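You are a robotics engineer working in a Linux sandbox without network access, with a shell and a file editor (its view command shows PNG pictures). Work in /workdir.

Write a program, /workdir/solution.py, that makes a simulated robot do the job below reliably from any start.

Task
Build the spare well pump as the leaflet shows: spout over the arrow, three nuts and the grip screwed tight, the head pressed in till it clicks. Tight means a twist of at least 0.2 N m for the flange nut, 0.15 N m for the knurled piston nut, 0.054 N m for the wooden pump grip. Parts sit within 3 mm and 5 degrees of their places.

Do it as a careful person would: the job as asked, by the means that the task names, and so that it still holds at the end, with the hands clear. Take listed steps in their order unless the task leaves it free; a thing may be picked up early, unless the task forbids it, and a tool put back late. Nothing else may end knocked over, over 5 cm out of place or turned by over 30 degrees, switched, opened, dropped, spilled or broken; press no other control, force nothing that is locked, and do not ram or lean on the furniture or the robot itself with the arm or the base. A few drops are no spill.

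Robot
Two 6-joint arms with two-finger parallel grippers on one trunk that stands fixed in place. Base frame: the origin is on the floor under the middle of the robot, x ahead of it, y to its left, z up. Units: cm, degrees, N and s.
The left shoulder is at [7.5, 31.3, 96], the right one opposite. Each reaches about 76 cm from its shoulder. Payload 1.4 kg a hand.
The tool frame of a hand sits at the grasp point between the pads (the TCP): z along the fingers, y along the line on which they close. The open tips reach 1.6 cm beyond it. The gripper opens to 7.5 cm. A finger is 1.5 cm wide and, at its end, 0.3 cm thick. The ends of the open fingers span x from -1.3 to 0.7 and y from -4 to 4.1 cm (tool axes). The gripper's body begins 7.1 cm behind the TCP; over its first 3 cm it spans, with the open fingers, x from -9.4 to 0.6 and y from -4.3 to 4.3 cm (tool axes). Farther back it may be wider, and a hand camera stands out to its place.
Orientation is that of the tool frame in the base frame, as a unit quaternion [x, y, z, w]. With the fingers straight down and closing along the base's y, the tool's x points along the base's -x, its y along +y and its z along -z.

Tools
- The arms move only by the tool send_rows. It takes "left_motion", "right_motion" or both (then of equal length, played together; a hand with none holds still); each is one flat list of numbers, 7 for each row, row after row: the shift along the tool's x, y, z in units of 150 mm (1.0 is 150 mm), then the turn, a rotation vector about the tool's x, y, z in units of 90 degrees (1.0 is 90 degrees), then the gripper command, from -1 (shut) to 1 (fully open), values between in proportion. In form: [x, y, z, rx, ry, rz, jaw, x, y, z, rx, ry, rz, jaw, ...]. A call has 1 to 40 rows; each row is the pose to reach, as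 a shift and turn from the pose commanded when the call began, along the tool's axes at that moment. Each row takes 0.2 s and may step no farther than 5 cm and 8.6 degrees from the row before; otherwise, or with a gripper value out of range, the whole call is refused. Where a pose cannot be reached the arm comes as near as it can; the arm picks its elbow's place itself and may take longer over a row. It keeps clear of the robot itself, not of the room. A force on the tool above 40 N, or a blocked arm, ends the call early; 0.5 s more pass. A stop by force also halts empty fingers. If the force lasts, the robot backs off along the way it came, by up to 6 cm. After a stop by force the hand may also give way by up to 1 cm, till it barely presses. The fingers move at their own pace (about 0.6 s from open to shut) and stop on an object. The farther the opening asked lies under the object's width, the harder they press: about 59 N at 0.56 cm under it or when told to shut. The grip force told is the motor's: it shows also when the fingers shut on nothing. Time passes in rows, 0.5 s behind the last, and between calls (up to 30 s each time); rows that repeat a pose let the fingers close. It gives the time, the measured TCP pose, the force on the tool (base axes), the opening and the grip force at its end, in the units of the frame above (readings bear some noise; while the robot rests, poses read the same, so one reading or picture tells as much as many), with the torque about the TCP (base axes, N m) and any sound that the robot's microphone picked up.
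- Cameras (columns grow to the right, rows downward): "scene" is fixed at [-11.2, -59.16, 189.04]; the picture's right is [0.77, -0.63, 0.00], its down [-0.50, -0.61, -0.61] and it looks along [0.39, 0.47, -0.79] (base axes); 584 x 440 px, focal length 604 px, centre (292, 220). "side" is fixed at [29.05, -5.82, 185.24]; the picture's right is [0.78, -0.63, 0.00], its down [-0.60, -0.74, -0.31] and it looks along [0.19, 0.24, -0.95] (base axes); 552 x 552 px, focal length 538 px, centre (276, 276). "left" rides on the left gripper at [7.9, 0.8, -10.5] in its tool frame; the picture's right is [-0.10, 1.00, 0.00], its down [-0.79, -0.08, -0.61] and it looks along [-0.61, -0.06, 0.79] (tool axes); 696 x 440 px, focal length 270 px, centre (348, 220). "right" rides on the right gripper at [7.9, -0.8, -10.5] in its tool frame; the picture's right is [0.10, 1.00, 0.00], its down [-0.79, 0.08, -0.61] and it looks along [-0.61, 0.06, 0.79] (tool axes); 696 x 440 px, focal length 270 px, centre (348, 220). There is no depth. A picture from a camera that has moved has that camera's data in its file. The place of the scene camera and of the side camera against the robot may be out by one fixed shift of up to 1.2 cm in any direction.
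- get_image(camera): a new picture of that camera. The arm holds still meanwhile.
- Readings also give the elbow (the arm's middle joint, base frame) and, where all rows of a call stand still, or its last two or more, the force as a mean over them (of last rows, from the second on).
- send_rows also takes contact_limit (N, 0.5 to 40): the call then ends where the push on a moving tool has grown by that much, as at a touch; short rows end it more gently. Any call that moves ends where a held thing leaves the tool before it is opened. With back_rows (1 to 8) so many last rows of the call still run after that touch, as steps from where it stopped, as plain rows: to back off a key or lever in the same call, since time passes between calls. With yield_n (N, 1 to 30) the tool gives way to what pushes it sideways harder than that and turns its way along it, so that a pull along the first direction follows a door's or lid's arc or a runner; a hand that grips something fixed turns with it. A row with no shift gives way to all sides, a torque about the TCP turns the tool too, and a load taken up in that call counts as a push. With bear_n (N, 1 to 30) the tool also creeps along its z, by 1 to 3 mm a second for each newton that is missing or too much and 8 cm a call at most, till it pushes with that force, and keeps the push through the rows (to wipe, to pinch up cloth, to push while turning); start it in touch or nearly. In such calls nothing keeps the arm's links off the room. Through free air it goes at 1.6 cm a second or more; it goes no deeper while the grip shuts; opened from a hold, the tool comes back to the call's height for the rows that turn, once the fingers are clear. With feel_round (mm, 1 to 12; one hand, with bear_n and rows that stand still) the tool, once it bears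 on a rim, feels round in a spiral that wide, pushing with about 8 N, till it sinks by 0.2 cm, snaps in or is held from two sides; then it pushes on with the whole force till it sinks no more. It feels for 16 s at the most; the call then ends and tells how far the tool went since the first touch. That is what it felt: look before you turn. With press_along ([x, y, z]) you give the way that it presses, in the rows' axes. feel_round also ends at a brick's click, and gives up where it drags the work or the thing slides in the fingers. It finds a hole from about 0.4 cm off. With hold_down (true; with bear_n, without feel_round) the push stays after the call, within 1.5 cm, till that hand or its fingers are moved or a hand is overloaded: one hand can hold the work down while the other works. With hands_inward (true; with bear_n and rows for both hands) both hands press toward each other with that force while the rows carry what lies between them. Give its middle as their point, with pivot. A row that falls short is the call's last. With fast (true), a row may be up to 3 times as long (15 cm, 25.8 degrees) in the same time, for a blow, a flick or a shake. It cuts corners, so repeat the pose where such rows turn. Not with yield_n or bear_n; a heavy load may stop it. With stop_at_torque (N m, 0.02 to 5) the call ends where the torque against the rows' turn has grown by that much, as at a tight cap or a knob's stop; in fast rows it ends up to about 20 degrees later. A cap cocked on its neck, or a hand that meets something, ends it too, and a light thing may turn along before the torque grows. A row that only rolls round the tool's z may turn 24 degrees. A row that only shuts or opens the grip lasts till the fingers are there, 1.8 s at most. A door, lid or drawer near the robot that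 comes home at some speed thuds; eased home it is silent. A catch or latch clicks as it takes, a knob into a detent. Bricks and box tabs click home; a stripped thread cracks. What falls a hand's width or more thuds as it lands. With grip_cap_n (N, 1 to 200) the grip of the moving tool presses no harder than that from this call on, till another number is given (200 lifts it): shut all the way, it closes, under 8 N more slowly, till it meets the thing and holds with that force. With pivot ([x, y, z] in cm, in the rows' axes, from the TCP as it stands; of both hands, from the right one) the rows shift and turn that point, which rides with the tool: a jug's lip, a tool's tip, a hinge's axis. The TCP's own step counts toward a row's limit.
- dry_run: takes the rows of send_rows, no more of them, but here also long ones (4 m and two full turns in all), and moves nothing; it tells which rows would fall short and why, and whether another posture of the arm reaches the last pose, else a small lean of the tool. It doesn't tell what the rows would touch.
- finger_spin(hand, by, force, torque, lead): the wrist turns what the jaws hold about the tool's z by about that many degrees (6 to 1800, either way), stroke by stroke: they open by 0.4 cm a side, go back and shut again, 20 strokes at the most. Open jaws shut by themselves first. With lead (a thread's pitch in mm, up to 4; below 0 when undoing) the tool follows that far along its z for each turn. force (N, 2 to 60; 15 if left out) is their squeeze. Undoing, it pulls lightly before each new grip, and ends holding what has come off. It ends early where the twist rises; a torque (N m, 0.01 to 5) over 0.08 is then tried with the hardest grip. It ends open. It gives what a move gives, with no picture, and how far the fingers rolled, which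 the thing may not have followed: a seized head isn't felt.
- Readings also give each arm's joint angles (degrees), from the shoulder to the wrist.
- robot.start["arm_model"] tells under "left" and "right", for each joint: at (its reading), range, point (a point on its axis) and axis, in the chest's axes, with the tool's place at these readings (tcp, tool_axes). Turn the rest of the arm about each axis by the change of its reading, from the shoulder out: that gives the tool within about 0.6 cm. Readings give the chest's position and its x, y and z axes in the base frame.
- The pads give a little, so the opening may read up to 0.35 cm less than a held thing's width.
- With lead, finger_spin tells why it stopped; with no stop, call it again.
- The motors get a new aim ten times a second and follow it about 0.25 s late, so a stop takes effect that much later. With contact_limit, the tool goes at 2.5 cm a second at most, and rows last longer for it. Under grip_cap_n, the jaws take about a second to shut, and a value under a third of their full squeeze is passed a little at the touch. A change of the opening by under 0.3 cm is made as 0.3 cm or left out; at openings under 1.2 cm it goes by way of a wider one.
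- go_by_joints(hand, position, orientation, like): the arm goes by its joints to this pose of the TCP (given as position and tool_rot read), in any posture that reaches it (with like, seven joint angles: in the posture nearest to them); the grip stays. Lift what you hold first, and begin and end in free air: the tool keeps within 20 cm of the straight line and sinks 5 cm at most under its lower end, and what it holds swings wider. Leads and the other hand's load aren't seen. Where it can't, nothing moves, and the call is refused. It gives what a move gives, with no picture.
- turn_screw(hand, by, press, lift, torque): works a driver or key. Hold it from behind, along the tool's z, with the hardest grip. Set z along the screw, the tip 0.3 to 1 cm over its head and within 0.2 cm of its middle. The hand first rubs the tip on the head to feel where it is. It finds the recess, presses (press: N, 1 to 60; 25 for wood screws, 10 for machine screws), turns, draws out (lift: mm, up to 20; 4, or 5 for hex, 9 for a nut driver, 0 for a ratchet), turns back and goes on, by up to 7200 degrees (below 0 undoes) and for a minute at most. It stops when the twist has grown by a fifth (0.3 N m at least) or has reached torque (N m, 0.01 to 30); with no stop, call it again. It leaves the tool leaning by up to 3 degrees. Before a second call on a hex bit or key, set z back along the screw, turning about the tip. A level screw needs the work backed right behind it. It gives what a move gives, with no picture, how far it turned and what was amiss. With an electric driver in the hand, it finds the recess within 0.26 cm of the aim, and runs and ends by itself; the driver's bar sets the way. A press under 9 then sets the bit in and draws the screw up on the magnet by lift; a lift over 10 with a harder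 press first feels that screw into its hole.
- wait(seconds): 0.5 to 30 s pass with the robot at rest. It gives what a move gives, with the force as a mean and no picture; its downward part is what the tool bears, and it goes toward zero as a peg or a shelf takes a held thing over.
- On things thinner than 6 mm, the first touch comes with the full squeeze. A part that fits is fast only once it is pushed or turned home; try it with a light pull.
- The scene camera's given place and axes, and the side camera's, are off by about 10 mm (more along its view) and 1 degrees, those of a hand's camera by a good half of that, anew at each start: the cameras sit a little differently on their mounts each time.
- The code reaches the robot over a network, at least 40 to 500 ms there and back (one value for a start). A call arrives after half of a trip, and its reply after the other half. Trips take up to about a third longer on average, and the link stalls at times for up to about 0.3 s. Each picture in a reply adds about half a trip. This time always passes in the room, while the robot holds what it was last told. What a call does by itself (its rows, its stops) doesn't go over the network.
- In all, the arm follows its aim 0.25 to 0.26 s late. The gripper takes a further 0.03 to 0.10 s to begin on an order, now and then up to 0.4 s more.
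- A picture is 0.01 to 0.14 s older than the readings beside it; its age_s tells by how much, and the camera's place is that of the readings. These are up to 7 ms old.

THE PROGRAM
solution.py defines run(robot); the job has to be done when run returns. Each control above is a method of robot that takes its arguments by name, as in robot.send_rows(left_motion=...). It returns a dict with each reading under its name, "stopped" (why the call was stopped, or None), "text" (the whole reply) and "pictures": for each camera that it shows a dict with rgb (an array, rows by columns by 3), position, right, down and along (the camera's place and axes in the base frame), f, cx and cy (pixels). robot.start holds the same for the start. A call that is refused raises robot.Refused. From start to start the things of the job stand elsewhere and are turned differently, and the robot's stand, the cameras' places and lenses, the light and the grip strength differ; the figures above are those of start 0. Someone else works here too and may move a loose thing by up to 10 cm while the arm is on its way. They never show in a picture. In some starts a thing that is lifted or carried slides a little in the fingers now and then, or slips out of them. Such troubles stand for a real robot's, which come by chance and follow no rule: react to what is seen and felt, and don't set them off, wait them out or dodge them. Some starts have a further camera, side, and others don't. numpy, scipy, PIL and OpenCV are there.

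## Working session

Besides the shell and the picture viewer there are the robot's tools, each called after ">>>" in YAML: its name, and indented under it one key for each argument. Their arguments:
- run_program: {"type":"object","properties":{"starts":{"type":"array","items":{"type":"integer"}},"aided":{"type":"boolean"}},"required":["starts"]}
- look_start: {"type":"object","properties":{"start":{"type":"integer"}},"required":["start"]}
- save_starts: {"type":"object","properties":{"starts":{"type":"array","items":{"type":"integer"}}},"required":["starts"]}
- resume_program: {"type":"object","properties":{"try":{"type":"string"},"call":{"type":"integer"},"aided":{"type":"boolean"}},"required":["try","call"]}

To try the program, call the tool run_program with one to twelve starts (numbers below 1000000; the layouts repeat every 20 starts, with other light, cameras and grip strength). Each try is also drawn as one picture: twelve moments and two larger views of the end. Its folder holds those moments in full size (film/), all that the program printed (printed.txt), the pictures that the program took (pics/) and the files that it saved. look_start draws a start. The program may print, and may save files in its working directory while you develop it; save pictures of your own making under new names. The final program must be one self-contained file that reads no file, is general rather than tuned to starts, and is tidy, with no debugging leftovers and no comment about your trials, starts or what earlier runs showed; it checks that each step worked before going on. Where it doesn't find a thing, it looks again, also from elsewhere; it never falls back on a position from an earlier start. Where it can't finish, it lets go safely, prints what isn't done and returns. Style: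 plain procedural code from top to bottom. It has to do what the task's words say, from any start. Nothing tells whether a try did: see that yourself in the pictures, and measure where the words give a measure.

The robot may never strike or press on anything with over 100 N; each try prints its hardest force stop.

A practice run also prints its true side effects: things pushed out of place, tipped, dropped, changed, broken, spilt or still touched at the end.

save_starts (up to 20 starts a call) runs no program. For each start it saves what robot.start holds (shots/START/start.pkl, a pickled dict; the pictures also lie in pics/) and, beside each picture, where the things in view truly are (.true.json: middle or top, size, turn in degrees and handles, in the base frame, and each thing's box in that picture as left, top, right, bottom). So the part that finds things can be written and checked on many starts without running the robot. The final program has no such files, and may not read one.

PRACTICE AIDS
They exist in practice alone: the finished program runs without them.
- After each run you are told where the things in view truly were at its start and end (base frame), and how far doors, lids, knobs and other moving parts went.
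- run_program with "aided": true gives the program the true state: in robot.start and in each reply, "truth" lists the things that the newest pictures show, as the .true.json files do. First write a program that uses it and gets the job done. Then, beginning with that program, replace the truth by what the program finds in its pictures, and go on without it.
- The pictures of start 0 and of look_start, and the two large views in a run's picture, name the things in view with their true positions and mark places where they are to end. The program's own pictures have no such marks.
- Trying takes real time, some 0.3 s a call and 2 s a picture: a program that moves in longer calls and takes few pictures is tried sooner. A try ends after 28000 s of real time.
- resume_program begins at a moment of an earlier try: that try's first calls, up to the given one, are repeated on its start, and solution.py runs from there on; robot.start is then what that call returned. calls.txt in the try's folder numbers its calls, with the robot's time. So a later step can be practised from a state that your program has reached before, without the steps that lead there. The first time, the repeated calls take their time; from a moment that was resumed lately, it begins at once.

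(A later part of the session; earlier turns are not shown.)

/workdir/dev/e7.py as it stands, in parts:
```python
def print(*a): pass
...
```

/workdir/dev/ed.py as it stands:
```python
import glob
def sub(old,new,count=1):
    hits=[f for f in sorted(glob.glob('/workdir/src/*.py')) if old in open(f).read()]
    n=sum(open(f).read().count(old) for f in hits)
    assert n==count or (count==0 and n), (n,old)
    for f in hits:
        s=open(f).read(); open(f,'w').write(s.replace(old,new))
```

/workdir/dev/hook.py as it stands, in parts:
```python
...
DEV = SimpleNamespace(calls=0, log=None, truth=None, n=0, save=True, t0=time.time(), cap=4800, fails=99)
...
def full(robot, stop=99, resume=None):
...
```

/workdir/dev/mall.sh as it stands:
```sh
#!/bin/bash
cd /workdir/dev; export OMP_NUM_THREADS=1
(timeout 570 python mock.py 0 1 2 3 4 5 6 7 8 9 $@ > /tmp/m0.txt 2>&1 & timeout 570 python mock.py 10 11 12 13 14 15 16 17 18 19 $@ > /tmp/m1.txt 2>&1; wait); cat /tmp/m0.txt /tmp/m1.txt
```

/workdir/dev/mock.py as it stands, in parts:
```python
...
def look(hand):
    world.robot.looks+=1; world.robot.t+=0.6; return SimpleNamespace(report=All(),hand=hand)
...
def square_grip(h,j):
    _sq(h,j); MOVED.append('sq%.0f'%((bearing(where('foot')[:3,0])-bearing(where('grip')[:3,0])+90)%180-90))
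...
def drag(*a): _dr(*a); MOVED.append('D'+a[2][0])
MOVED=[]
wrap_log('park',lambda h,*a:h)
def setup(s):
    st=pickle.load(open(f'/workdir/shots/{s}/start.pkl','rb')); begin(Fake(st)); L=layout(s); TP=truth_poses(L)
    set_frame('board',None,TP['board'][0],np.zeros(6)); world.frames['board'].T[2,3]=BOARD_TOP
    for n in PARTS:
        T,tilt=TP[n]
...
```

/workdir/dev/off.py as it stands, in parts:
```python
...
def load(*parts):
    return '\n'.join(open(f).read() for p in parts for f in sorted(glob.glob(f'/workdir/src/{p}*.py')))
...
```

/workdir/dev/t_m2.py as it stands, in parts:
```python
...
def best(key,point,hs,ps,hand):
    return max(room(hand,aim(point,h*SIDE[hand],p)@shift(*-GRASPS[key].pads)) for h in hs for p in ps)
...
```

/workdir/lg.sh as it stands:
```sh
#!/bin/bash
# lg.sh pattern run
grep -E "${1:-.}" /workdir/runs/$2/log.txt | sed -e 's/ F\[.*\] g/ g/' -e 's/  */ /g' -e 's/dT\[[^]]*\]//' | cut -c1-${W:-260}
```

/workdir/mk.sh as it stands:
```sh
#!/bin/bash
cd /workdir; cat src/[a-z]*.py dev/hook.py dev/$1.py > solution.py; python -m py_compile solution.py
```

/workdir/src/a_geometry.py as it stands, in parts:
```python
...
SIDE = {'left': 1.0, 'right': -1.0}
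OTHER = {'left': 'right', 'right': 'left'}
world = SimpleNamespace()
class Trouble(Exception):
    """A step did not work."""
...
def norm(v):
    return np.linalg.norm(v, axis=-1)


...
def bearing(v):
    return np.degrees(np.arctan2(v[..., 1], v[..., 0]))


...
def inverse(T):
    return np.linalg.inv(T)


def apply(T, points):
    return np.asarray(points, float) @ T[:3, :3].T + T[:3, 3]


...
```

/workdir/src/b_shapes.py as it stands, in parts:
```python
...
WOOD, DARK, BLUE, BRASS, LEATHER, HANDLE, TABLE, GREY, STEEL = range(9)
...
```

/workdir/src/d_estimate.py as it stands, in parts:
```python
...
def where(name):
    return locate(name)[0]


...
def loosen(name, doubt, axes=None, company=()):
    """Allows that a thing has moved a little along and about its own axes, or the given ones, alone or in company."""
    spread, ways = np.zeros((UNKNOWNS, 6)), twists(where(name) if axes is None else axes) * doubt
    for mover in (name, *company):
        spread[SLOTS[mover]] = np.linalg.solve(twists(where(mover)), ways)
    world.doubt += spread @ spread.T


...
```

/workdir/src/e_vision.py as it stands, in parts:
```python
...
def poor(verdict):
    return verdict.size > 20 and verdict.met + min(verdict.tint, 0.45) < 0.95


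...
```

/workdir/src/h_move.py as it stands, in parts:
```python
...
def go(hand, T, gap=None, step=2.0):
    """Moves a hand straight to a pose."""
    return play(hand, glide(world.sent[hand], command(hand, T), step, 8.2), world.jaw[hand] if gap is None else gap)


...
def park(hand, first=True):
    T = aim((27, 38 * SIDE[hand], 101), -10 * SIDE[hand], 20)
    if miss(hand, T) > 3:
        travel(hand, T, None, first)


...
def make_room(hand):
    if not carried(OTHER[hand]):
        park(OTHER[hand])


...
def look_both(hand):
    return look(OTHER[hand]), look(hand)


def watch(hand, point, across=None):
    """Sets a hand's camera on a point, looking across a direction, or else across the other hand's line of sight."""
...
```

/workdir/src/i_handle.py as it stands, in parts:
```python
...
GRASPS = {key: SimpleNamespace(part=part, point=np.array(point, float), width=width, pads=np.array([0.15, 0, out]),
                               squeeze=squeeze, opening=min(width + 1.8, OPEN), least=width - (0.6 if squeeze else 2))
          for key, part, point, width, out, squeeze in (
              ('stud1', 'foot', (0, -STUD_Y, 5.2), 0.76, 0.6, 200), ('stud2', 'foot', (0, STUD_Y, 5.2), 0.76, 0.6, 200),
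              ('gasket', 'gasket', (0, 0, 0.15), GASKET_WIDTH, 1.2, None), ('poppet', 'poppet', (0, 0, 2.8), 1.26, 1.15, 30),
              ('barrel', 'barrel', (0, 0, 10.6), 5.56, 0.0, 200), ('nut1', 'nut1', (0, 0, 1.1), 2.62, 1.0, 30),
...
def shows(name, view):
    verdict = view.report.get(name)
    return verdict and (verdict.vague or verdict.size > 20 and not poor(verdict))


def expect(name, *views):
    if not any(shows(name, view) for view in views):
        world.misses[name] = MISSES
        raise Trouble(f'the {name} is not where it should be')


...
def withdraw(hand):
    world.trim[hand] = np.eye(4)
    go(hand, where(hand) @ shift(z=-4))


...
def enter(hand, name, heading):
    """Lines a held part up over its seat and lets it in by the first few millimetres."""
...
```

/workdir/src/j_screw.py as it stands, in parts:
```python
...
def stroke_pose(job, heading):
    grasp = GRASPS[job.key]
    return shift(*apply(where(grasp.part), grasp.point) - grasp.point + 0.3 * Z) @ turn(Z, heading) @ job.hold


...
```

View /workdir/v/a.png

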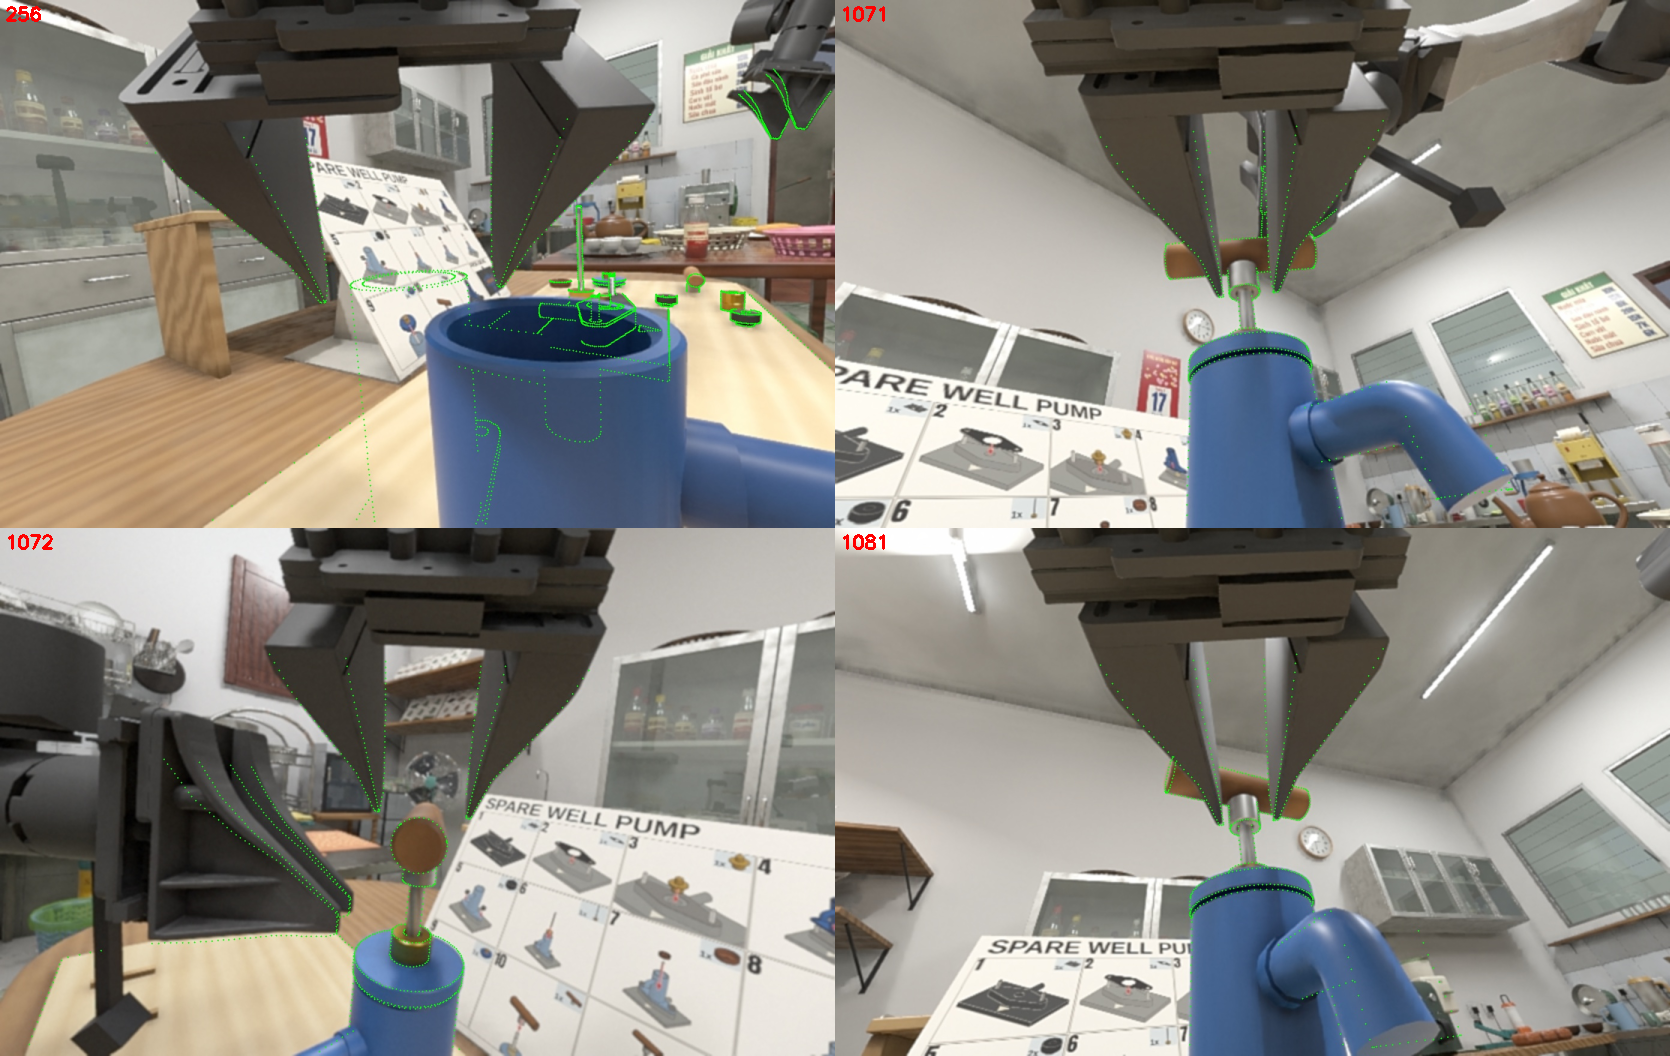

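```bash
cd /workdir; for s in 106 103; do W=250 ./lg.sh "felt right grip|felt left grip|grip d\[|begin_strokes.*neck|n36" 054_start$s | sed -n '/begin_strokes.*neck/,$p' | sed -e 's/ look \(.\).*| grip d\[[^]]*\]/ \1/' -e 's/lag.*//' | grep -v n36 | cut -c1-100; done;  W=200 ./lg.sh "^(>>>>|!!!!|==|    [a-z]+[0-9]? depth|>> felt)" 054_start103 | tr '\n' '|' | sed 's/|>> felt [a-z]* [a-z0-9]*/ /g' | tr '|' '\n' | grep -v "^>>>> [lps]"
```

```text
>> begin_strokes left neck -85 -5 p92
#970 l off[ 0. -0.03 -1.06] tilt0.4
>> felt right grip 0.02
#995 l off[ 0.03 -0.04 -1.37] tilt0.7
#996 r off[ 0.03 -0.05 -1.28] tilt1.0
>> begin_strokes left neck -85 -5 p92
#998 l off[-0.03 -0. -1.29] tilt1.0
>> felt right grip -0.00
#1018 l off[ 0.01 -0.01 -1.31] tilt0.1
#1019 r off[ 0.02 -0.03 -1.31] tilt0.2
>> begin_strokes left neck -85 -5 p92
#1021 l off[-0.04 0.05 -1.31] tilt0.2
>> felt right grip 0.02
#1043 l off[-0.01 0. -1.46] tilt1.5
#1044 r off[ 0. -0.02 -1.39] tilt1.6
>> begin_strokes left neck -85 -5 p92
#1046 l off[-0.05 -0. -1.39] tilt1.5
>> felt right grip 0.11
#1067 l off[-0.02 -0.02 -1.45] tilt0.7
#1068 r off[-0.02 -0.03 -1.39] tilt0.9
>> begin_strokes left neck -80 -10 p92
#819 l off[ 0.04 -0.01 -0.95] tilt1.0
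>> felt right grip 0.17
#846 l off[ 0.04 -0.02 -1.47] tilt0.4
#847 r off[ 0.06 -0.05 -1.4 ] tilt0.5
== survey1 call 20 t 30 real 58
>>>> bring the foot within reach
== s0 call 77 t 123 real 189
 gasket depth 2.91 (0.03 0.03 3.49 tilt0.2@-148 yaw179.9)
== s1 call 112 t 163 real 258
 poppet depth 1.64 (-0.02 0.06 1.86 tilt1.2@-30 yaw-128.9)
== s2 call 153 t 206 real 324
 barrel depth 2.61 (0.01 0.01 3.79 tilt0.4@154 yaw-0.7)
== s3 call 203 t 256 real 403
== survey2 call 226 t 287 real 445
 nut1 depth 1.03 (-0.02 -6.59 5.37 tilt0.7@144 yaw-115.6)
== s4 call 257 t 324 real 506
== survey3 call 280 t 359 real 550
 nut2 depth 1.09 (-0.05 6.63 5.31 tilt0.6@154 yaw-124.8)
== s5 call 323 t 406 real 630
>>>> tighten the flange nuts  0.47  0.46  0.07  0.06  0.04  0.44  0.46
 barrel depth 2.61 (0.02 -0.03 3.79 tilt0.1@105 yaw-0.1)
== s6 call 438 t 627 real 1163
 piston depth 10.21 (-0.01 -0.16 6.02 tilt0.4@139 yaw-136.6)
== s7 call 471 t 663 real 1231
 seal depth 15.05 (-0.06 -0.09 7.48 tilt0.5@157 yaw-142.8)
== s8 call 515 t 708 real 1327
 knurl depth 14.10 (-0.05 -0.10 8.44 tilt0.2@-76 yaw-85.2)
== s9 call 553 t 749 real 1414
>>>> tighten the knurled nut  0.03  0.40  0.28
 knurl depth 14.92 (0.17 -0.10 7.62 tilt1.2@156 yaw-85.3)
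== s10 call 695 t 1004 real 2178
 head depth 6.84 (-0.03 -0.07 15.65 tilt1.2@37 yaw-158.1)
== s11 call 763 t 1075 real 2371
 grip depth 1.37 (-0.12 0.07 21.12 tilt0.5@-166 yaw0.0)
== s12 call 860 t 1261 real 2897
```

```bash
cd /workdir; grep -E "^#(99[0-9]|100[0-9]|101[0-2]|105[3-9]|106[0-6]) " runs/054_start106/log.txt | grep -v look | sed -e 's/lag\[[^]]*\] \[[^]]*\]//' -e 's/  */ /g' | cut -c1-170
```

```text
#990 t1590 r n7 (52.03 4.69 96.96 h21.3 p43.8 r-0.8) F[-1.5, -1.2, 15.1] T[-0.16, -0.05, 0.03] g2.07/50.1 
#991 t1591 l n2 (51.12 5.80 92.69 h-44.8 p91.8 r-0.3) F[0.3, -0.7, -0.2] T[-0.01, 0.04, -0.02] g2.23/0.1 
#992 t1595 r n18 (52.35 4.72 97.63 h44.5 p45.1 r-1.4) F[-2.2, -1.3, -2.5] T[0.09, -0.06, -0.02] g2.07/49.8 
#993 t1597 l n3 (48.23 8.58 92.38 h-44.6 p91.7 r-0.5) F[1.5, -1.1, -1.5] T[0.02, 0.01, 0.01] g2.23/0.0 
#994 t1598 r n4 (52.24 4.95 97.53 h44.8 p45.8 r-1.2) F[1.4, 0.2, 4.0] T[-0.18, 0.15, -0.05] g2.07/50.4 
#997 t1601 l n1 (49.17 7.82 92.77 h-44.8 p92.3 r-0.1) F[-1.0, 0.3, 1.9] T[0.02, 0.0, -0.03] g2.23/0.0 
#999 t1603 l n2 (51.38 5.72 92.76 h-45.2 p91.9 r-0.3) F[-2.3, 0.8, 0.8] T[0.02, 0.03, 0.04] g2.23/0.1 
#1000 t1605 l n6 (52.18 5.92 92.99 h-85.1 p92.1 r0.1) F[-2.9, 0.4, 1.5] T[-0.04, -0.07, 0.05] g2.23/0.0 {'fast': True} 
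#1001 t1614 l n36 (52.09 5.99 92.94 h-84.9 p92.2 r0.4) F[-2.8, 0.2, 1.6] T[-0.01, -0.02, 0.05] g2.23/0.1 {'fast': True} 
#1002 t1623 l n36 (52.21 6.01 92.88 h-84.9 p92.3 r0.2) F[-2.7, 0.3, 0.9] T[0.02, -0.02, 0.06] g2.18/0.0 {'fast': True} 
#1003 t1632 l n36 (52.14 6.08 92.93 h-84.8 p92.1 r0.0) F[-1.8, 0.1, -0.1] T[0.01, 0.01, 0.0] g2.16/0.2 {'fast': True} 
#1004 t1634 l n5 (51.36 5.57 92.75 h-45.2 p91.8 r-0.3) F[1.8, -0.2, -2.7] T[-0.03, -0.01, -0.04] g2.16/0.0 
#1005 t1636 r n4 (52.48 4.77 97.56 h44.5 p45.9 r-1.4) F[-0.9, -0.7, 0.5] T[-0.11, -0.06, -0.02] g2.07/50.2 
#1006 t1638 r n8 (52.45 4.75 97.57 h32.8 p45.6 r-1.5) F[-2.3, -1.8, -1.9] T[-0.04, -0.18, 0.0] g2.07/50.2 
#1007 t1640 r n7 (52.41 4.69 97.55 h20.7 p45.7 r-1.4) F[-1.8, -1.7, -0.2] T[-0.05, 0.0, 0.05] g2.07/50.0 
#1008 t1642 l n2 (51.33 5.55 92.74 h-45.2 p91.8 r-0.4) F[0.1, -1.2, -0.9] T[-0.03, 0.0, 0.0] g2.16/0.2 
#1009 t1645 r n13 (52.52 4.68 97.56 h44.3 p45.9 r-1.6) F[1.0, 1.7, 2.4] T[-0.06, 0.06, -0.08] g2.07/50.7 
#1010 t1647 l n3 (51.46 5.68 92.87 h-44.8 p92.2 r-0.4) F[0.3, -0.8, 0.7] T[-0.03, 0.07, 0.04] g0.75/50.1 {'grip_cap_n': 200} 
#1011 t1650 r n10 (52.08 4.60 96.89 h44.6 p44.8 r-0.8) F[-1.0, -0.4, 16.9] T[-0.18, -0.01, -0.03] g2.07/49.9 
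#1012 t1652 r n7 (51.98 4.77 96.85 h33.1 p44.4 r-0.4) F[-2.1, -1.1, 16.7] T[-0.14, -0.01, 0.07] g2.07/50.2 
#1053 t1766 l n5 (51.53 5.53 92.77 h-45.2 p91.8 r-0.4) F[1.1, -0.6, -2.2] T[-0.01, -0.02, -0.02] g2.18/0.0 
#1054 t1768 r n4 (52.62 4.57 97.34 h45.0 p47.8 r-1.9) F[1.9, 2.1, 2.7] T[-0.13, 0.04, 0.0] g2.07/50.2 
#1055 t1770 r n8 (52.55 4.60 97.34 h33.7 p47.5 r-1.9) F[-2.0, -2.2, -2.3] T[-0.07, -0.17, 0.04] g2.07/50.0 
#1056 t1772 r n7 (52.50 4.52 97.34 h21.5 p47.4 r-2.1) F[-5.0, -3.9, -2.5] T[-0.1, -0.09, 0.0] g2.07/49.5 
#1057 t1774 l n2 (51.53 5.55 92.76 h-45.2 p91.8 r-0.4) F[0.5, -0.2, 0.4] T[0.0, 0.0, -0.02] g2.18/0.1 
#1058 t1777 r n13 (52.57 4.62 97.38 h44.6 p47.7 r-1.9) F[-1.6, -0.8, -1.7] T[0.0, -0.07, -0.04] g2.07/50.1 
#1059 t1779 l n3 (51.58 5.62 92.76 h-45.1 p91.9 r-0.6) F[-0.1, 0.0, 0.2] T[-0.06, 0.02, -0.03] g0.75/50.4 {'grip_cap_n': 200} 
#1060 t1781 r n10 (52.18 4.61 96.67 h45.1 p46.4 r-1.1) F[-1.4, -0.6, 16.5] T[-0.13, 0.03, 0.04] g2.07/50.2 
#1061 t1784 r n7 (52.16 4.72 96.64 h33.8 p46.2 r-0.7) F[-2.2, -2.3, 15.0] T[0.0, -0.1, 0.11] g2.07/50.3 
#1062 t1786 r n7 (52.18 4.67 96.64 h21.6 p46.3 r-1.1) F[-2.6, -1.1, 15.4] T[-0.1, -0.06, 0.11] g2.07/49.6 
#1063 t1787 l n2 (51.56 5.58 92.71 h-45.0 p91.9 r-0.8) F[0.1, 0.2, -1.2] T[-0.03, 0.05, 0.0] g2.14/0.0 
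#1064 t1792 r n18 (52.52 4.69 97.36 h44.6 p48.0 r-1.5) F[-1.1, -0.3, -0.8] T[0.03, -0.1, -0.03] g2.07/49.9 
#1065 t1793 l n3 (48.71 8.40 92.51 h-44.9 p91.6 r-0.9) F[1.6, -0.5, -1.1] T[0.04, 0.04, 0.01] g2.14/0.0 
#1066 t1794 r n2 (52.51 4.78 97.28 h44.9 p49.6 r-1.4) F[1.5, 0.7, 5.1] T[-0.26, 0.12, -0.03] g2.07/50.0 
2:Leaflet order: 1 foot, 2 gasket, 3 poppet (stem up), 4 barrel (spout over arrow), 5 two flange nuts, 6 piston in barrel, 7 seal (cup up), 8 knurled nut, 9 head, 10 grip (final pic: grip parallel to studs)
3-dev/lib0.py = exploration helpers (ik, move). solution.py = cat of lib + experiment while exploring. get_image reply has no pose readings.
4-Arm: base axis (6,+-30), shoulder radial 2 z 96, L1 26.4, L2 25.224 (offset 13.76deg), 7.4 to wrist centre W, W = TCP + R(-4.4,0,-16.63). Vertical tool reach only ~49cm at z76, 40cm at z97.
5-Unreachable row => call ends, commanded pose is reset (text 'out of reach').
--
```

```bash
cd /workdir/dev; PYTHONPATH=. python - <<'E'
from ed import sub
sub("""    faint = ~met & ~outline & (own > 0.3)
    lengths, painted = edge.length * (1 - 0.85 * faint), outline & (edge.colour != STEEL)
""","""    faint = ~met & (~outline & (own > 0.3) | (edge.colour == GREY))
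    lengths, painted = edge.length * (1 - 0.85 * faint), outline & (edge.colour != STEEL) & (edge.colour != GREY)
""",1)
sub("""    Where nothing but the shiny rod shows, the verdict is vague, since the rod's edges fade against a grey wall.
""","""    The edges of the shiny rod often fade against what is behind it; where nothing else shows, the verdict is vague.
""",1)
sub('''def expect(name, *views):
    if not any(shows(name, view) for view in views):
''','''def expect(name, *views):
    """Makes sure that the views don't speak against a part's being where it is thought to be."""
    if not any(shows(name, view) for view in views) and any(poor(view.report[name]) for view in views if name in view.report):
''',1)
sub("(50, 45, 40), (-55, -35, -15, 5)),","(50, 45, 40), (-55, -35, -15, 5, 25)),",2)
sub("""[inverse(world.frames[name].T)], heading)[0] < 0:""","""[inverse(world.frames[name].T)], heading)[0] < -0.4:""",1)
sub("for degrees in (1900, 750, 750, 750):","for degrees in [1900] + 6 * [750]:",1)
sub('''    for _ in range(3):
        skew = np.clip((bearing(where('foot')[:3, 0]) - bearing(where('grip')[:3, 0]) + 90) % 180 - 90, -span, span)
        if abs(skew) < 3:
            break
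        go(hand, stroke_pose(job, middle), job.gap)
''','''    for _ in range(5):
        skew = np.clip((bearing(where('foot')[:3, 0]) - bearing(where('grip')[:3, 0]) + 90) % 180 - 90, -span, span)
        if abs(skew) < 2.5:
            return
        make_room(hand)
        go(hand, stroke_pose(job, middle), job.gap)
''',1)
sub('''        loosen('grip', (0.1, 0.1, 0, 0, 0, 5))
        withdraw(hand)
        look(hand)
''','''        loosen('grip', (0.1, 0.1, 0, 0, 0, 8))
        withdraw(hand)
        watch(OTHER[hand], apply(where('grip'), GRASPS['grip'].point))
        expect('grip', *look_both(hand))
    raise Trouble('the grip is not in line with the studs')
''',1)
sub('''    expect('grip', *look_both(hand))
    park(hand)
    square_grip(other, job)''','''    expect('grip', *look_both(hand))
    square_grip(other, job)''',1)
E
cat t_shot.py; cat t_find.py | head -40
```

```text
exec(open('/workdir/dev/off.py').read())
def reshot(run,n):
    d=(glob.glob(f'/workdir/runs/{run}') or sorted(glob.glob(f'/workdir/runs/{run}*')))[-1]
    hand,st,pic=shot(f'{d}/s{int(n):04d}.pkl'); vars(world).update(st)
    world.grasp={h:(GRASPS[g] if isinstance(g,str) else g) for h,g in getattr(world,'grasp',{}).items()}
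    SHAPES['gasket']=gasket_shape(next((world.gap[h]/6.16 for h,g in world.grasp.items() if g.part=='gasket'),1))
    v=new_view(hand,pic); paint(v); return v
def nextshot(run,n):
    hand,st,pic=shot(f'/workdir/runs/{run}/s{int(n):04d}.pkl')
    for h in HANDS: note_pose(h,st['read'][h])
    world.gap=st['gap']; v=new_view(hand,pic); paint(v); return v
def shots(run,a,b): return [n for n in sorted(int(f[-8:-4]) for f in glob.glob(f'/workdir/runs/{run}/s0*.pkl')) if a<=n<=b]
if __name__=='__main__':
  ims=[]
  for n in sys.argv[2:]:
    v=reshot(sys.argv[1],n); t0=time.time(); r=digest(v); print(n,f'{time.time()-t0:.1f}s',rep(r))
    for h,g in world.grasp.items(): print('   ',h,g.part,'tilt',round(between(where(g.part)[:3,2],Z),1),apply(world.frames[g.part].T,g.point)-g.pads)
    ims.append(draw(v)[100:700,400:1000])
  cv2.imwrite('/workdir/v/a.png',np.hstack(ims))
from off import *
from lay import layout
out={}
for d in sorted(glob.glob('../runs/009_*')+glob.glob('../runs/007_*')):
    s=int(d.split('start')[1])
    if len(sys.argv)>1 and str(s) not in sys.argv: continue
    L=pickle.load(open(d+'/log.pkl','rb'))
    st=L[-1][1] if L[-1][0]=='start' else pickle.load(open(f'../shots/{s}/start.pkl','rb'))
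    L=[l for l in L if l[0]!='start']; t0=time.time()
    begin(SimpleNamespace(start=st)); TP=truth_poses(layout(s%20)); V=[]
    for tag,r,last in L:
        h=list(r['pictures'])[0]
        for k in HANDS: note_pose(k,read_pose(last,k)); world.gap[k]=last[k+'_finger_gap']
        v=new_view(h,r['pictures'][h]); paint(v); v.raw=r['pictures'][h]['rgb']
        V.append(v)
    t1=time.time(); survey(V); R=digest_again(V); t2=t3=time.time()
    B=TP['board'][0]@inverse(where('board')); txt=''
    for n in PARTS:
        if n not in world.frames: txt+=f' {n}:MISSING'; continue
        T=B@where(n); mid=MID[n.rstrip('12')]
        e=min(norm(apply(T,mid)-apply(TP[m][0],mid)) for m in TP if m.rstrip('12')==n.rstrip('12'))
        txt+=f' {n[:3]} {e:.2f}'+(f'/t{between(T[:3,2],Z):.0f}v{TP[n][1]}' if TP[n][1]>3 or between(T[:3,2],Z)>2 else '')+(f'/y{wrap(bearing(T[:3,0])-bearing(TP[n][0][:3,0])):.0f}' if n in('foot','barrel') else '')
    print(s,f'{t1-t0:.0f}+{t2-t1:.0f}+{t3-t2:.0f}s',txt); print('     poor:',[(i,n,round(float(x.met),2),round(float(x.tint),2)) for i,r in enumerate(R) for n,x in r.items() if poor(x)])
    print('     lens',*[step_of(inverse(LENS[h])@world.frames[h+' lens'].T) for h in HANDS],'fingers',np.array([r[v.hand].met for v,r in zip(V,R)]))
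    out[s]=([dict(hand=v.hand,raw=v.raw,T=v.T,read=v.read[v.hand],gap=v.gap[v.hand],lens=world.frames[v.hand+' lens'].T.copy(),met=np.mean([x.met for x in r.values()])) for v,r in zip(V,R)],{n:where(n) for n in world.frames if n in SHAPES})
    if len(sys.argv)>1:
        for i,v in enumerate(V): cv2.imwrite(f'../v/b{i}.png',draw(v))
```

```bash
cd /workdir/dev; python t_shot.py 054_start119 361 384; python - <<'E'
s=open('mock.py').read()
if '_en=enter' not in s:
    s=s.replace("MOVED=[]\n","MOVED=[]\n_en=enter\ndef enter(h,n,hd):\n    if n[:3]=='nut' and hd*SIDE[h]>-20: MOVED.append(f'{n}{h[0]}@{hd:.0f}')\n    _en(h,n,hd)\n")
    open('mock.py','w').write(s)
E
./mall.sh
```

```text
361 0.1s board:523/0.99/0.98 head:714/0.98/0.65 knurl:195/0.99/0.99 piston:342/0.80/0.80 right:112/0.96/0.45
384 0.1s board:520/0.98/0.98 head:698/0.96/0.64 knurl:197/0.99/0.99 piston:343/0.82/0.80 right:112/1.00/0.44
0 ok pist(58,51) knur(58,31) nut2(48,29) nut1(48,21) Dl Dl Dl sq-0 foot [51.88  4.07] -171 t1018 calls 412 looks 229 cpu 70
1 ok sq-0 foot [52.82  1.99] -180 t864 calls 325 looks 197 cpu 44
2 ok pist(54,-16) popp(47,26) seal(54,36) nut2(44,22) nut1(64,-8) Dl Dl sq-0 foot [52.28  4.05] 170 t1013 calls 404 looks 231 cpu 88
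3 ok popp(52,19) nut1(57,-18) nut2(44,-14) Dl nut2(52,-16) Dr sq-0 foot [49.76  0.78] -177 t982 calls 393 looks 222 cpu 63
4 ok pist(57,-21) seal(47,-18) nut1(52,16) nut2(44,16) Dr pist(64,-21) Dl sq-0 foot [51.37 -0.99] 176 t993 calls 405 looks 228 cpu 74
5 ok pist(52,-18) nut1(50,26) nut2(40,4) popp(42,22) Dl Dl sq2 foot [50.18  3.95] -173 t978 calls 392 looks 224 cpu 66
6 ok pist(58,-15) nut1(46,-13) nut2(38,-5) Dl Dl Dl Dl Dl Dl sq-0 foot [51.44  3.95] 176 t1027 calls 418 looks 230 cpu 69
7 ok pist(64,-14) popp(40,29) nut2(47,34) nut1(40,22) Dl Dl sq-0 foot [49.47  5.97] -176 t978 calls 390 looks 225 cpu 81
10 ok pist(63,-12) nut2(41,30) nut1(38,2) knur(48,-10) Dl Dl sq-0 foot [49.59  5.98] -177 t977 calls 392 looks 225 cpu 88
11 ok nut1(38,7) nut2(41,24) popp(48,29) Dl Dl sq-0 foot [50.47  4.  ] 176 t953 calls 383 looks 218 cpu 77
12 ok nut1(34,2) Dl Dr sq-0 foot [50.6  -4.01] -177 t915 calls 356 looks 206 cpu 59
13 ok nut1(46,-17) nut2(39,-12) Dl Dl Dl sq-0 foot [50.44  4.  ] 176 t941 calls 374 looks 214 cpu 65
14 ok pist(60,-18) popp(37,-8) nut2(44,26) Dl Dl Dl sq-0 foot [50.53  3.97] -176 t975 calls 389 looks 222 cpu 68
15 ok nut1(50,22) nut2(60,34) Dl Dl Dl knur(49,29) sq-0 foot [53.76  5.05] -172 t1019 calls 397 looks 227 cpu 73
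16 ok pist(64,-18) seal(40,24) nut2(44,-11) nut1(47,29) Dl Dl Dl Dl Dl Dl sq-0 foot [50.42  3.97] -175 t1073 calls 428 looks 238 cpu 67
```

```bash
cd /workdir; ps aux --sort=-%cpu | head -5 | cut -c1-200; cat > dev/x8.py <<'E'
def run(robot):
    import glob
    DEV.fails=2
    t=robot.start['t']; best=None
    for f,stop in RESUMES:
        d=pickle.load(open('/workdir/runs/'+f,'rb'))
        e=norm(np.array(d['reply']['left_position'])-robot.start['left_position'])+norm(np.array(d['reply']['right_position'])-robot.start['right_position'])
        if best is None or e<best[0]: best=(e,f,stop)
    print('resume',best)
    full(robot,best[2],best[1])
RESUMES=[('054_start100/ck_s4.pkl',5),('054_start119/ck_s6.pkl',7),('054_start106/ck_s11.pkl',12)]
E
./mk.sh x8
```

```text
USER       PID %CPU %MEM    VSZ   RSS TTY      STAT START   TIME COMMAND
root     11092  0.4  0.0      0     0 ?        I    12:53   0:03 [kworker/0:2-events]
root         1  0.3  0.3  67472 14596 ?        S<Ll 01:34   2:39 /process_api --firecracker-init --addr 0.0.0.0:2024 --max-ws-buffer-size 32768 --block-local-connections --log-vsock-port 5002 --contro
root      1826  0.2  0.0      0     0 ?        I    02:10   1:54 [kdamond.0]
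```

>>> resume_program:
  try: "054_start100"
  call: 332

```text
start 100: the program ran to its end; ended at 457 s after 36 calls; force stops 0; side effects: none; picture: runs/055_start100/film.png
truly, at the start (base frame, cm): pump foot middle [67.5, 14.2, 76.4], turned -90.0 degrees; rubber gasket middle [50.8, 43.2, 74.1], turned -90.0 degrees; brass poppet middle [52.3, 24.9, 74.8], turned -108.0 degrees; pump barrel middle [64.2, 43.2, 79.4], turned -90.0 degrees; pump piston middle [48.2, -5.7, 81.4], turned -138.0 degrees; leather seal middle [72.1, -25.2, 73.9], turned -173.0 degrees; flange nut middle [54.0, 16.5, 74.0], turned -28.0 degrees; flange nut middle [53.4, 11.3, 74.0], turned -80.0 degrees; knurled piston nut middle [45.5, 11.9, 74.5], turned -82.0 degrees; pump head middle [64.9, -19.8, 74.6], turned -90.0 degrees; wooden pump grip middle [51.9, -17.8, 75.1], turned -90.0 degrees
truly, at the end (base frame, cm): pump foot middle [51.4, 3.3, 76.4], turned -86.0 degrees; rubber gasket middle [50.8, 3.1, 76.9], turned 94.0 degrees; brass poppet middle [50.8, 3.2, 76.8], turned -167.0 degrees; pump barrel middle [48.1, 3.2, 83.3], turned -86.0 degrees; pump piston middle [58.2, 51.3, 81.4], turned -137.0 degrees; leather seal middle [72.0, -25.3, 73.9], turned -173.0 degrees; flange nut middle [51.2, -3.4, 79.4], turned -11.0 degrees; flange nut middle [50.3, 9.8, 79.4], turned -132.0 degrees; knurled piston nut middle [48.4, 21.1, 74.5], turned -144.0 degrees; pump head middle [64.8, -19.9, 74.6], turned -90.0 degrees; wooden pump grip middle [51.8, -17.9, 75.1], turned -90.0 degrees; pump board middle [60.8, 14.1, 73.2], turned -90.0 degrees
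resume (np.float64(0.08762682790723057), '054_start100/ck_s4.pkl', 5)
t 456 calls 368 real 662
```

>>> resume_program:
  try: "054_start119"
  call: 358

```text
start 119: the program ran to its end; ended at 773 s after 106 calls; force stops 0; side effects: none; picture: runs/056_start119/film.png
truly, at the start (base frame, cm): pump foot middle [57.3, 13.4, 76.4], turned -90.0 degrees; rubber gasket middle [40.5, 42.3, 74.1], turned -90.0 degrees; brass poppet middle [33.5, 15.0, 73.6], turned 135.0 degrees; pump barrel middle [53.9, 42.4, 79.4], turned -90.0 degrees; pump piston middle [59.3, -40.1, 73.2], turned 147.0 degrees; leather seal middle [61.5, -8.2, 73.9], turned -93.0 degrees; flange nut middle [45.2, 12.0, 74.0], turned 138.0 degrees; flange nut middle [44.7, 20.5, 74.0], turned -60.0 degrees; knurled piston nut middle [59.8, -14.0, 74.5], turned 121.0 degrees; pump head middle [54.9, -20.6, 74.6], turned -90.0 degrees; wooden pump grip middle [41.9, -18.7, 75.1], turned -90.0 degrees
truly, at the end (base frame, cm): pump foot middle [50.3, 4.4, 76.4], turned -94.0 degrees; rubber gasket middle [49.6, 4.3, 76.9], turned 86.0 degrees; brass poppet middle [49.8, 4.4, 76.8], turned 145.0 degrees; pump barrel middle [47.0, 4.6, 83.3], turned -94.0 degrees; pump piston middle [49.5, 4.5, 87.5], turned 96.0 degrees; leather seal middle [48.8, -14.7, 73.9], turned -89.0 degrees; flange nut middle [50.2, 11.0, 78.7], turned 34.0 degrees; flange nut middle [49.2, -2.2, 78.7], turned -100.0 degrees; knurled piston nut middle [59.8, -14.0, 74.5], turned 121.0 degrees; pump head middle [54.9, -20.7, 74.6], turned -90.0 degrees; wooden pump grip middle [41.9, -18.7, 75.1], turned -90.0 degrees; pump board middle [50.7, 13.3, 73.2], turned -90.0 degrees;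 pump leaflet middle [81.4, 13.7, 85.3], turned -88.0 degrees
resume (np.float64(0.031462643699417925), '054_start119/ck_s6.pkl', 7)
While trying to put the piston in: the fingers press too hard on the rod.
t 772 calls 464 real 1508
```

```bash
cd /workdir; W=190 ./lg.sh "." 056_start119 | grep -v "^    [a-z]* (" | head -75;  W=150 ./lg.sh ">>" 055_start100 | head -20
```

```text
>>>> put the piston in
>> reach right faces (58.91 -32.39 76.31 h2.5 p30.0 r-0.0)
>> park left
#359 t614 l n10 (27.08 38.26 101.16 h-9.7 p20.3 r-0.1) lag[0.09 0.27 0.13] [-0.1 -0.3 0.2] g4.03/0.1 
#360 t617 r n11 (56.90 -32.51 79.72 h2.5 p29.9 r-0.1) lag[ 0.05 -0.04 0.01] [-0.2 0. -0. ] g3.21/0.0 
#361 look r  boar:518/99 head:718/96 knur:198/99 pist:333/79 righ:112/100 |
>> expect piston 333/0.79/0.78
#362 t619 r n2 (58.11 -32.23 77.66 h3.0 p29.9 r0.2) lag[ 0.07 -0.07 0.06] [ 0.2 0.2 -0.3] g3.21/0.0 
#363 look r  boar:489/100 head:824/98 knur:195/95 pist:393/82 righ:112/100 |
#364 t620 r n1 (58.79 -32.10 76.26 h3.2 p29.7 r0.1) lag[ 0. 0. -0.05] [ 0.1 0.3 -0.2] g3.21/0.0 
#365 t622 r n3 (58.79 -32.01 76.17 h3.4 p30.2 r0.2) lag[ 0. 0.09 -0.14] [ 0.3 -0.2 -0.1] g1.35/52.8 {'grip_cap_n': 200} 
#366 t623 r n1 (58.40 -31.92 76.27 h3.4 p29.3 r0.5) lag[-0.39 0.09 -0.49] [0.2 0.9 0.1] g1.35/53.4 
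#367 t625 r n7 (52.25 -31.95 76.37 h3.2 p28.9 r0.5) lag[-0.52 0.08 -0.38] [ 0.2 1.2 -0.2] g1.35/52.9 
#368 t626 r n1 (52.45 -31.94 76.17 h3.2 p29.4 r0.5) lag[-0.35 0.08 -0.01] [ 0.2 0.8 -0.1] g1.35/52.7 
>> lay piston (53.51 -31.27 74.19 tilt96.1@-87 yaw100.2)
#369 t628 r n2 (52.53 -31.93 76.16 h3.2 p29.5 r0.4) lag[-0.27 0.09 -0.02] [ 0.1 0.7 -0.2] g3.15/0.1 
#370 t629 r n3 (50.66 -31.95 79.64 h3.1 p30.0 r0.4) lag[0.11 0.12 0.01] [ 0. -0.5 -0.1] g3.15/0.1 
#371 look r  boar:499/100 head:456/94 foot:182/90 grip:229/96 knur:152/95 pist:581/96 seal:340/87 righ:112/96 |
>> expect piston 581/0.96/0.77
>> reach right shank (54.21 -41.08 73.97 h-85.7 p20.0 r0.0)
>> park left
#372 t633 r n11 (53.57 -39.81 80.03 h-80.2 p21.7 r1.2) lag[-0.03 -0.1 0.14] [ 0.1 -0.2 0.4] g2.55/0.1 
#373 t635 r n1 (54.17 -39.71 77.93 h-85.5 p20.2 r0.1) lag[0.06 0.01 0.2 ] [-0.1 -0.1 0.2] g2.55/0.2 
#374 look r  pist:540/93 righ:110/56 |
>> expect piston 540/0.93/0.55
#375 t636 r n2 (54.15 -40.72 75.60 h-86.2 p20.4 r0.1) lag[-0.03 -0.08 0.24] [-0.1 -0.1 -0.1] g2.55/0.0 
#376 look r  pist:577/91 righ:110/30/t79! |
#377 t638 r n1 (54.16 -41.21 74.18 h-86.6 p20.3 r-0.0) lag[-0.04 -0.04 0.26] [ 0.1 0. -0.2] g2.55/0.1 
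#378 t639 r n1 (54.17 -41.19 74.07 h-86.4 p20.4 r0.0) lag[-0.04 -0.04 0.25] [ 0.1 -0. -0.1] g2.55/0.0 
#379 t640 r n1 (54.15 -41.25 73.87 h-86.6 p20.3 r-0.0) lag[-0.07 -0.11 0.11] [ 0.2 0. -0.3] g2.55/0.1 
#380 t643 r n3 (54.22 -41.18 73.89 h-86.4 p20.4 r0.0) lag[ 0. -0.04 0.13] [ 0.1 -0. -0.2] g0.75/42.3 {'grip_cap_n': 7} 
#381 t645 r n2 (54.22 -41.17 73.89 h-86.4 p20.4 r0.0) lag[ 0. -0.03 0.13] [ 0.1 -0. -0.2] g2.55/0.1 
#382 t647 r n3 (54.23 -41.28 73.93 h-86.4 p20.5 r0.1) lag[ 0.01 -0.14 0.17] [ 0. -0.1 -0.2] g0.75/29.5 {'grip_cap_n': 7} 
#383 t649 r n2 (54.23 -41.27 73.91 h-86.4 p20.5 r0.1) lag[ 0.01 -0.13 0.15] [ 0. -0.1 -0.2] g2.55/0.1 
#384 t651 r n3 (54.23 -41.27 73.93 h-86.4 p20.5 r0.1) lag[ 0.01 -0.13 0.17] [ 0. -0.1 -0.2] g0.75/29.4 {'grip_cap_n': 7} 
#385 t653 r n2 (54.24 -41.26 73.92 h-86.4 p20.5 r0.1) lag[ 0.02 -0.12 0.16] [ 0. -0.1 -0.2] g2.55/0.0 
#386 t655 r n3 (54.23 -41.27 73.94 h-86.4 p20.4 r0.0) lag[ 0.01 -0.13 0.18] [ 0.1 -0. -0.2] g0.75/29.1 {'grip_cap_n': 7} 
#387 t657 r n2 (54.24 -41.26 73.92 h-86.4 p20.4 r0.0) lag[ 0.02 -0.12 0.16] [ 0.1 -0. -0.2] g2.55/0.2 
#388 t659 r n3 (54.20 -41.27 73.92 h-86.4 p20.4 r-0.0) lag[-0.02 -0.13 0.16] [ 0. 0. -0.2] g0.76/29.9 {'grip_cap_n': 7} 
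#389 t661 r n2 (54.20 -41.26 73.92 h-86.4 p20.4 r0.0) lag[-0.02 -0.12 0.16] [ 0.1 -0. -0.2] g2.56/0.0 
!!!! Trouble('the fingers press too hard on the rod') ['insert_piston', 'bring_in', 'fetch', 'move_aside', 'stand_piston']
>> free_hands 
#390 t662 r n2 (54.22 -41.23 73.91 h-86.4 p20.4 r0.0) lag[ 0. -0.09 0.15] [ 0.1 -0. -0.2] g3.96/0.0 {'grip_cap_n': 200} 
#391 t664 r n3 (54.18 -39.90 77.64 h-86.3 p20.2 r-0.2) lag[ 0.05 -0.05 -0.01] [0.2 0.2 0.1] g3.96/0.1 
>> park right
#392 t667 r n12 (27.01 -38.09 100.67 h9.7 p19.6 r-0.3) lag[ 0.03 -0.07 -0.32] [-0.3 0.2 -0.3] g3.96/0.0 
>> park left
#393 t669 l n3 (35.87 43.93 99.30 h-24.8 p20.0 r-0.3) lag[-0.16 -0.08 0.29] [-0.3 0.2 0.2] g7.5/0.0 
#395 t672 l n4 (44.14 29.74 98.31 h-35.4 p24.9 r-0.2) lag[ 0.11 -0.25 0.3 ] [-0.1 0.2 -0.4] g0.0/37.8 
#396 t673 l n1 (44.06 29.96 97.99 h-34.9 p25.2 r-0.1) lag[ 0.04 -0.04 -0.03] [-0.2 -0.1 0.1] g0.0/38.5 
#398 t676 l n5 (30.01 19.98 97.72 h-9.9 p0.3 r0.0) lag[-0.01 -0.01 -0.29] [ 0. -0.3 0.1] g7.49/0.1 
#400 t678 l n4 (37.98 8.10 101.76 h-14.8 p25.0 r-0.2) lag[-0.04 0.11 -0.26] [-0.1 0.1 0.2] g0.0/40.8 
>> park left
#402 t682 l n8 (26.73 38.14 100.74 h-9.3 p20.5 r0.3) lag[-0.29 0.12 -0.29] [ 0.2 -0.5 0.7] g0.0/40.5 
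#403 t683 l n1 (26.97 37.96 101.01 h-10.2 p20.2 r0.2) lag[-0.06 -0.04 -0.01] [ 0.1 -0.1 -0.2] g0.0/40.7 
#404 t684 r n3 (35.84 -43.95 98.95 h24.9 p20.2 r-0.2) lag[-0.16 0.05 -0.06] [-0.1 -0.2 -0.1] g7.46/0.0 
#406 t688 r n5 (43.81 -29.86 97.92 h34.7 p25.1 r0.2) lag[-0.19 0.14 -0.08] [ 0.3 0.1 -0.3] g0.0/37.0 
#408 t690 r n5 (29.94 -19.91 98.00 h10.2 p0.2 r0.2) lag[-0.06 0.09 -0. ] [0.2 0. 0.2] g7.49/0.1 
#410 t693 r n4 (37.71 -8.07 101.90 h15.2 p24.8 r-0.0) lag[-0.29 -0.08 -0.1 ] [-0.1 0.2 0.2] g0.0/39.8 
>> park right
#412 t696 r n8 (27.02 -38.06 100.84 h9.8 p20.0 r-0.1) lag[ 0.02 -0.06 -0.16] [-0.1 -0. -0.2] g0.0/39.9 
>> search []
>> search []
>> search []
 foot (50.71 4.92 73.28 tilt0.0@-126 yaw175.8) None 
 gasket (50.67 4.86 76.78 tilt0.1@4 yaw-4.0) foot 
 barrel (50.63 4.98 77.11 tilt0.1@-144 yaw176.1) foot 
 poppet (50.81 4.91 75.22 tilt0.6@-135 yaw8.5) foot 
 nut1 (51.20 11.52 77.88 tilt0.3@-121 yaw-54.5) foot 
 nut2 (50.24 -1.68 77.88 tilt1.0@97 yaw3.4) foot 
 piston (53.51 -31.34 74.24 tilt96.0@-86 yaw86.4) None 
 seal (49.66 -14.08 73.27 tilt0.2@143 yaw0.1) None 
 knurl (60.63 -13.55 73.19 tilt0.5@1 yaw-5.1) None 
 head (55.75 -20.17 73.23 tilt0.4@102 yaw0.1) None 
 grip (42.76 -18.20 73.25 tilt0.2@-5 yaw-179.8) None 
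>>>> put the second flange nut on
>> reach left nut2 (49.33 29.36 75.10 h-73.0 p49.9 r-0.1)
>> park right
>> expect nut2 230/1.00/0.61
>> expect nut2 242/0.94/0.91
>> watch right
>> expect nut2 85/0.87/0.90 247/0.91/0.76
>> enter left nut2
>> sinks left nut2 0.7
>> seat nut2 0.97
>> expect nut2 224/1.00/0.68 125/1.00/0.88
```

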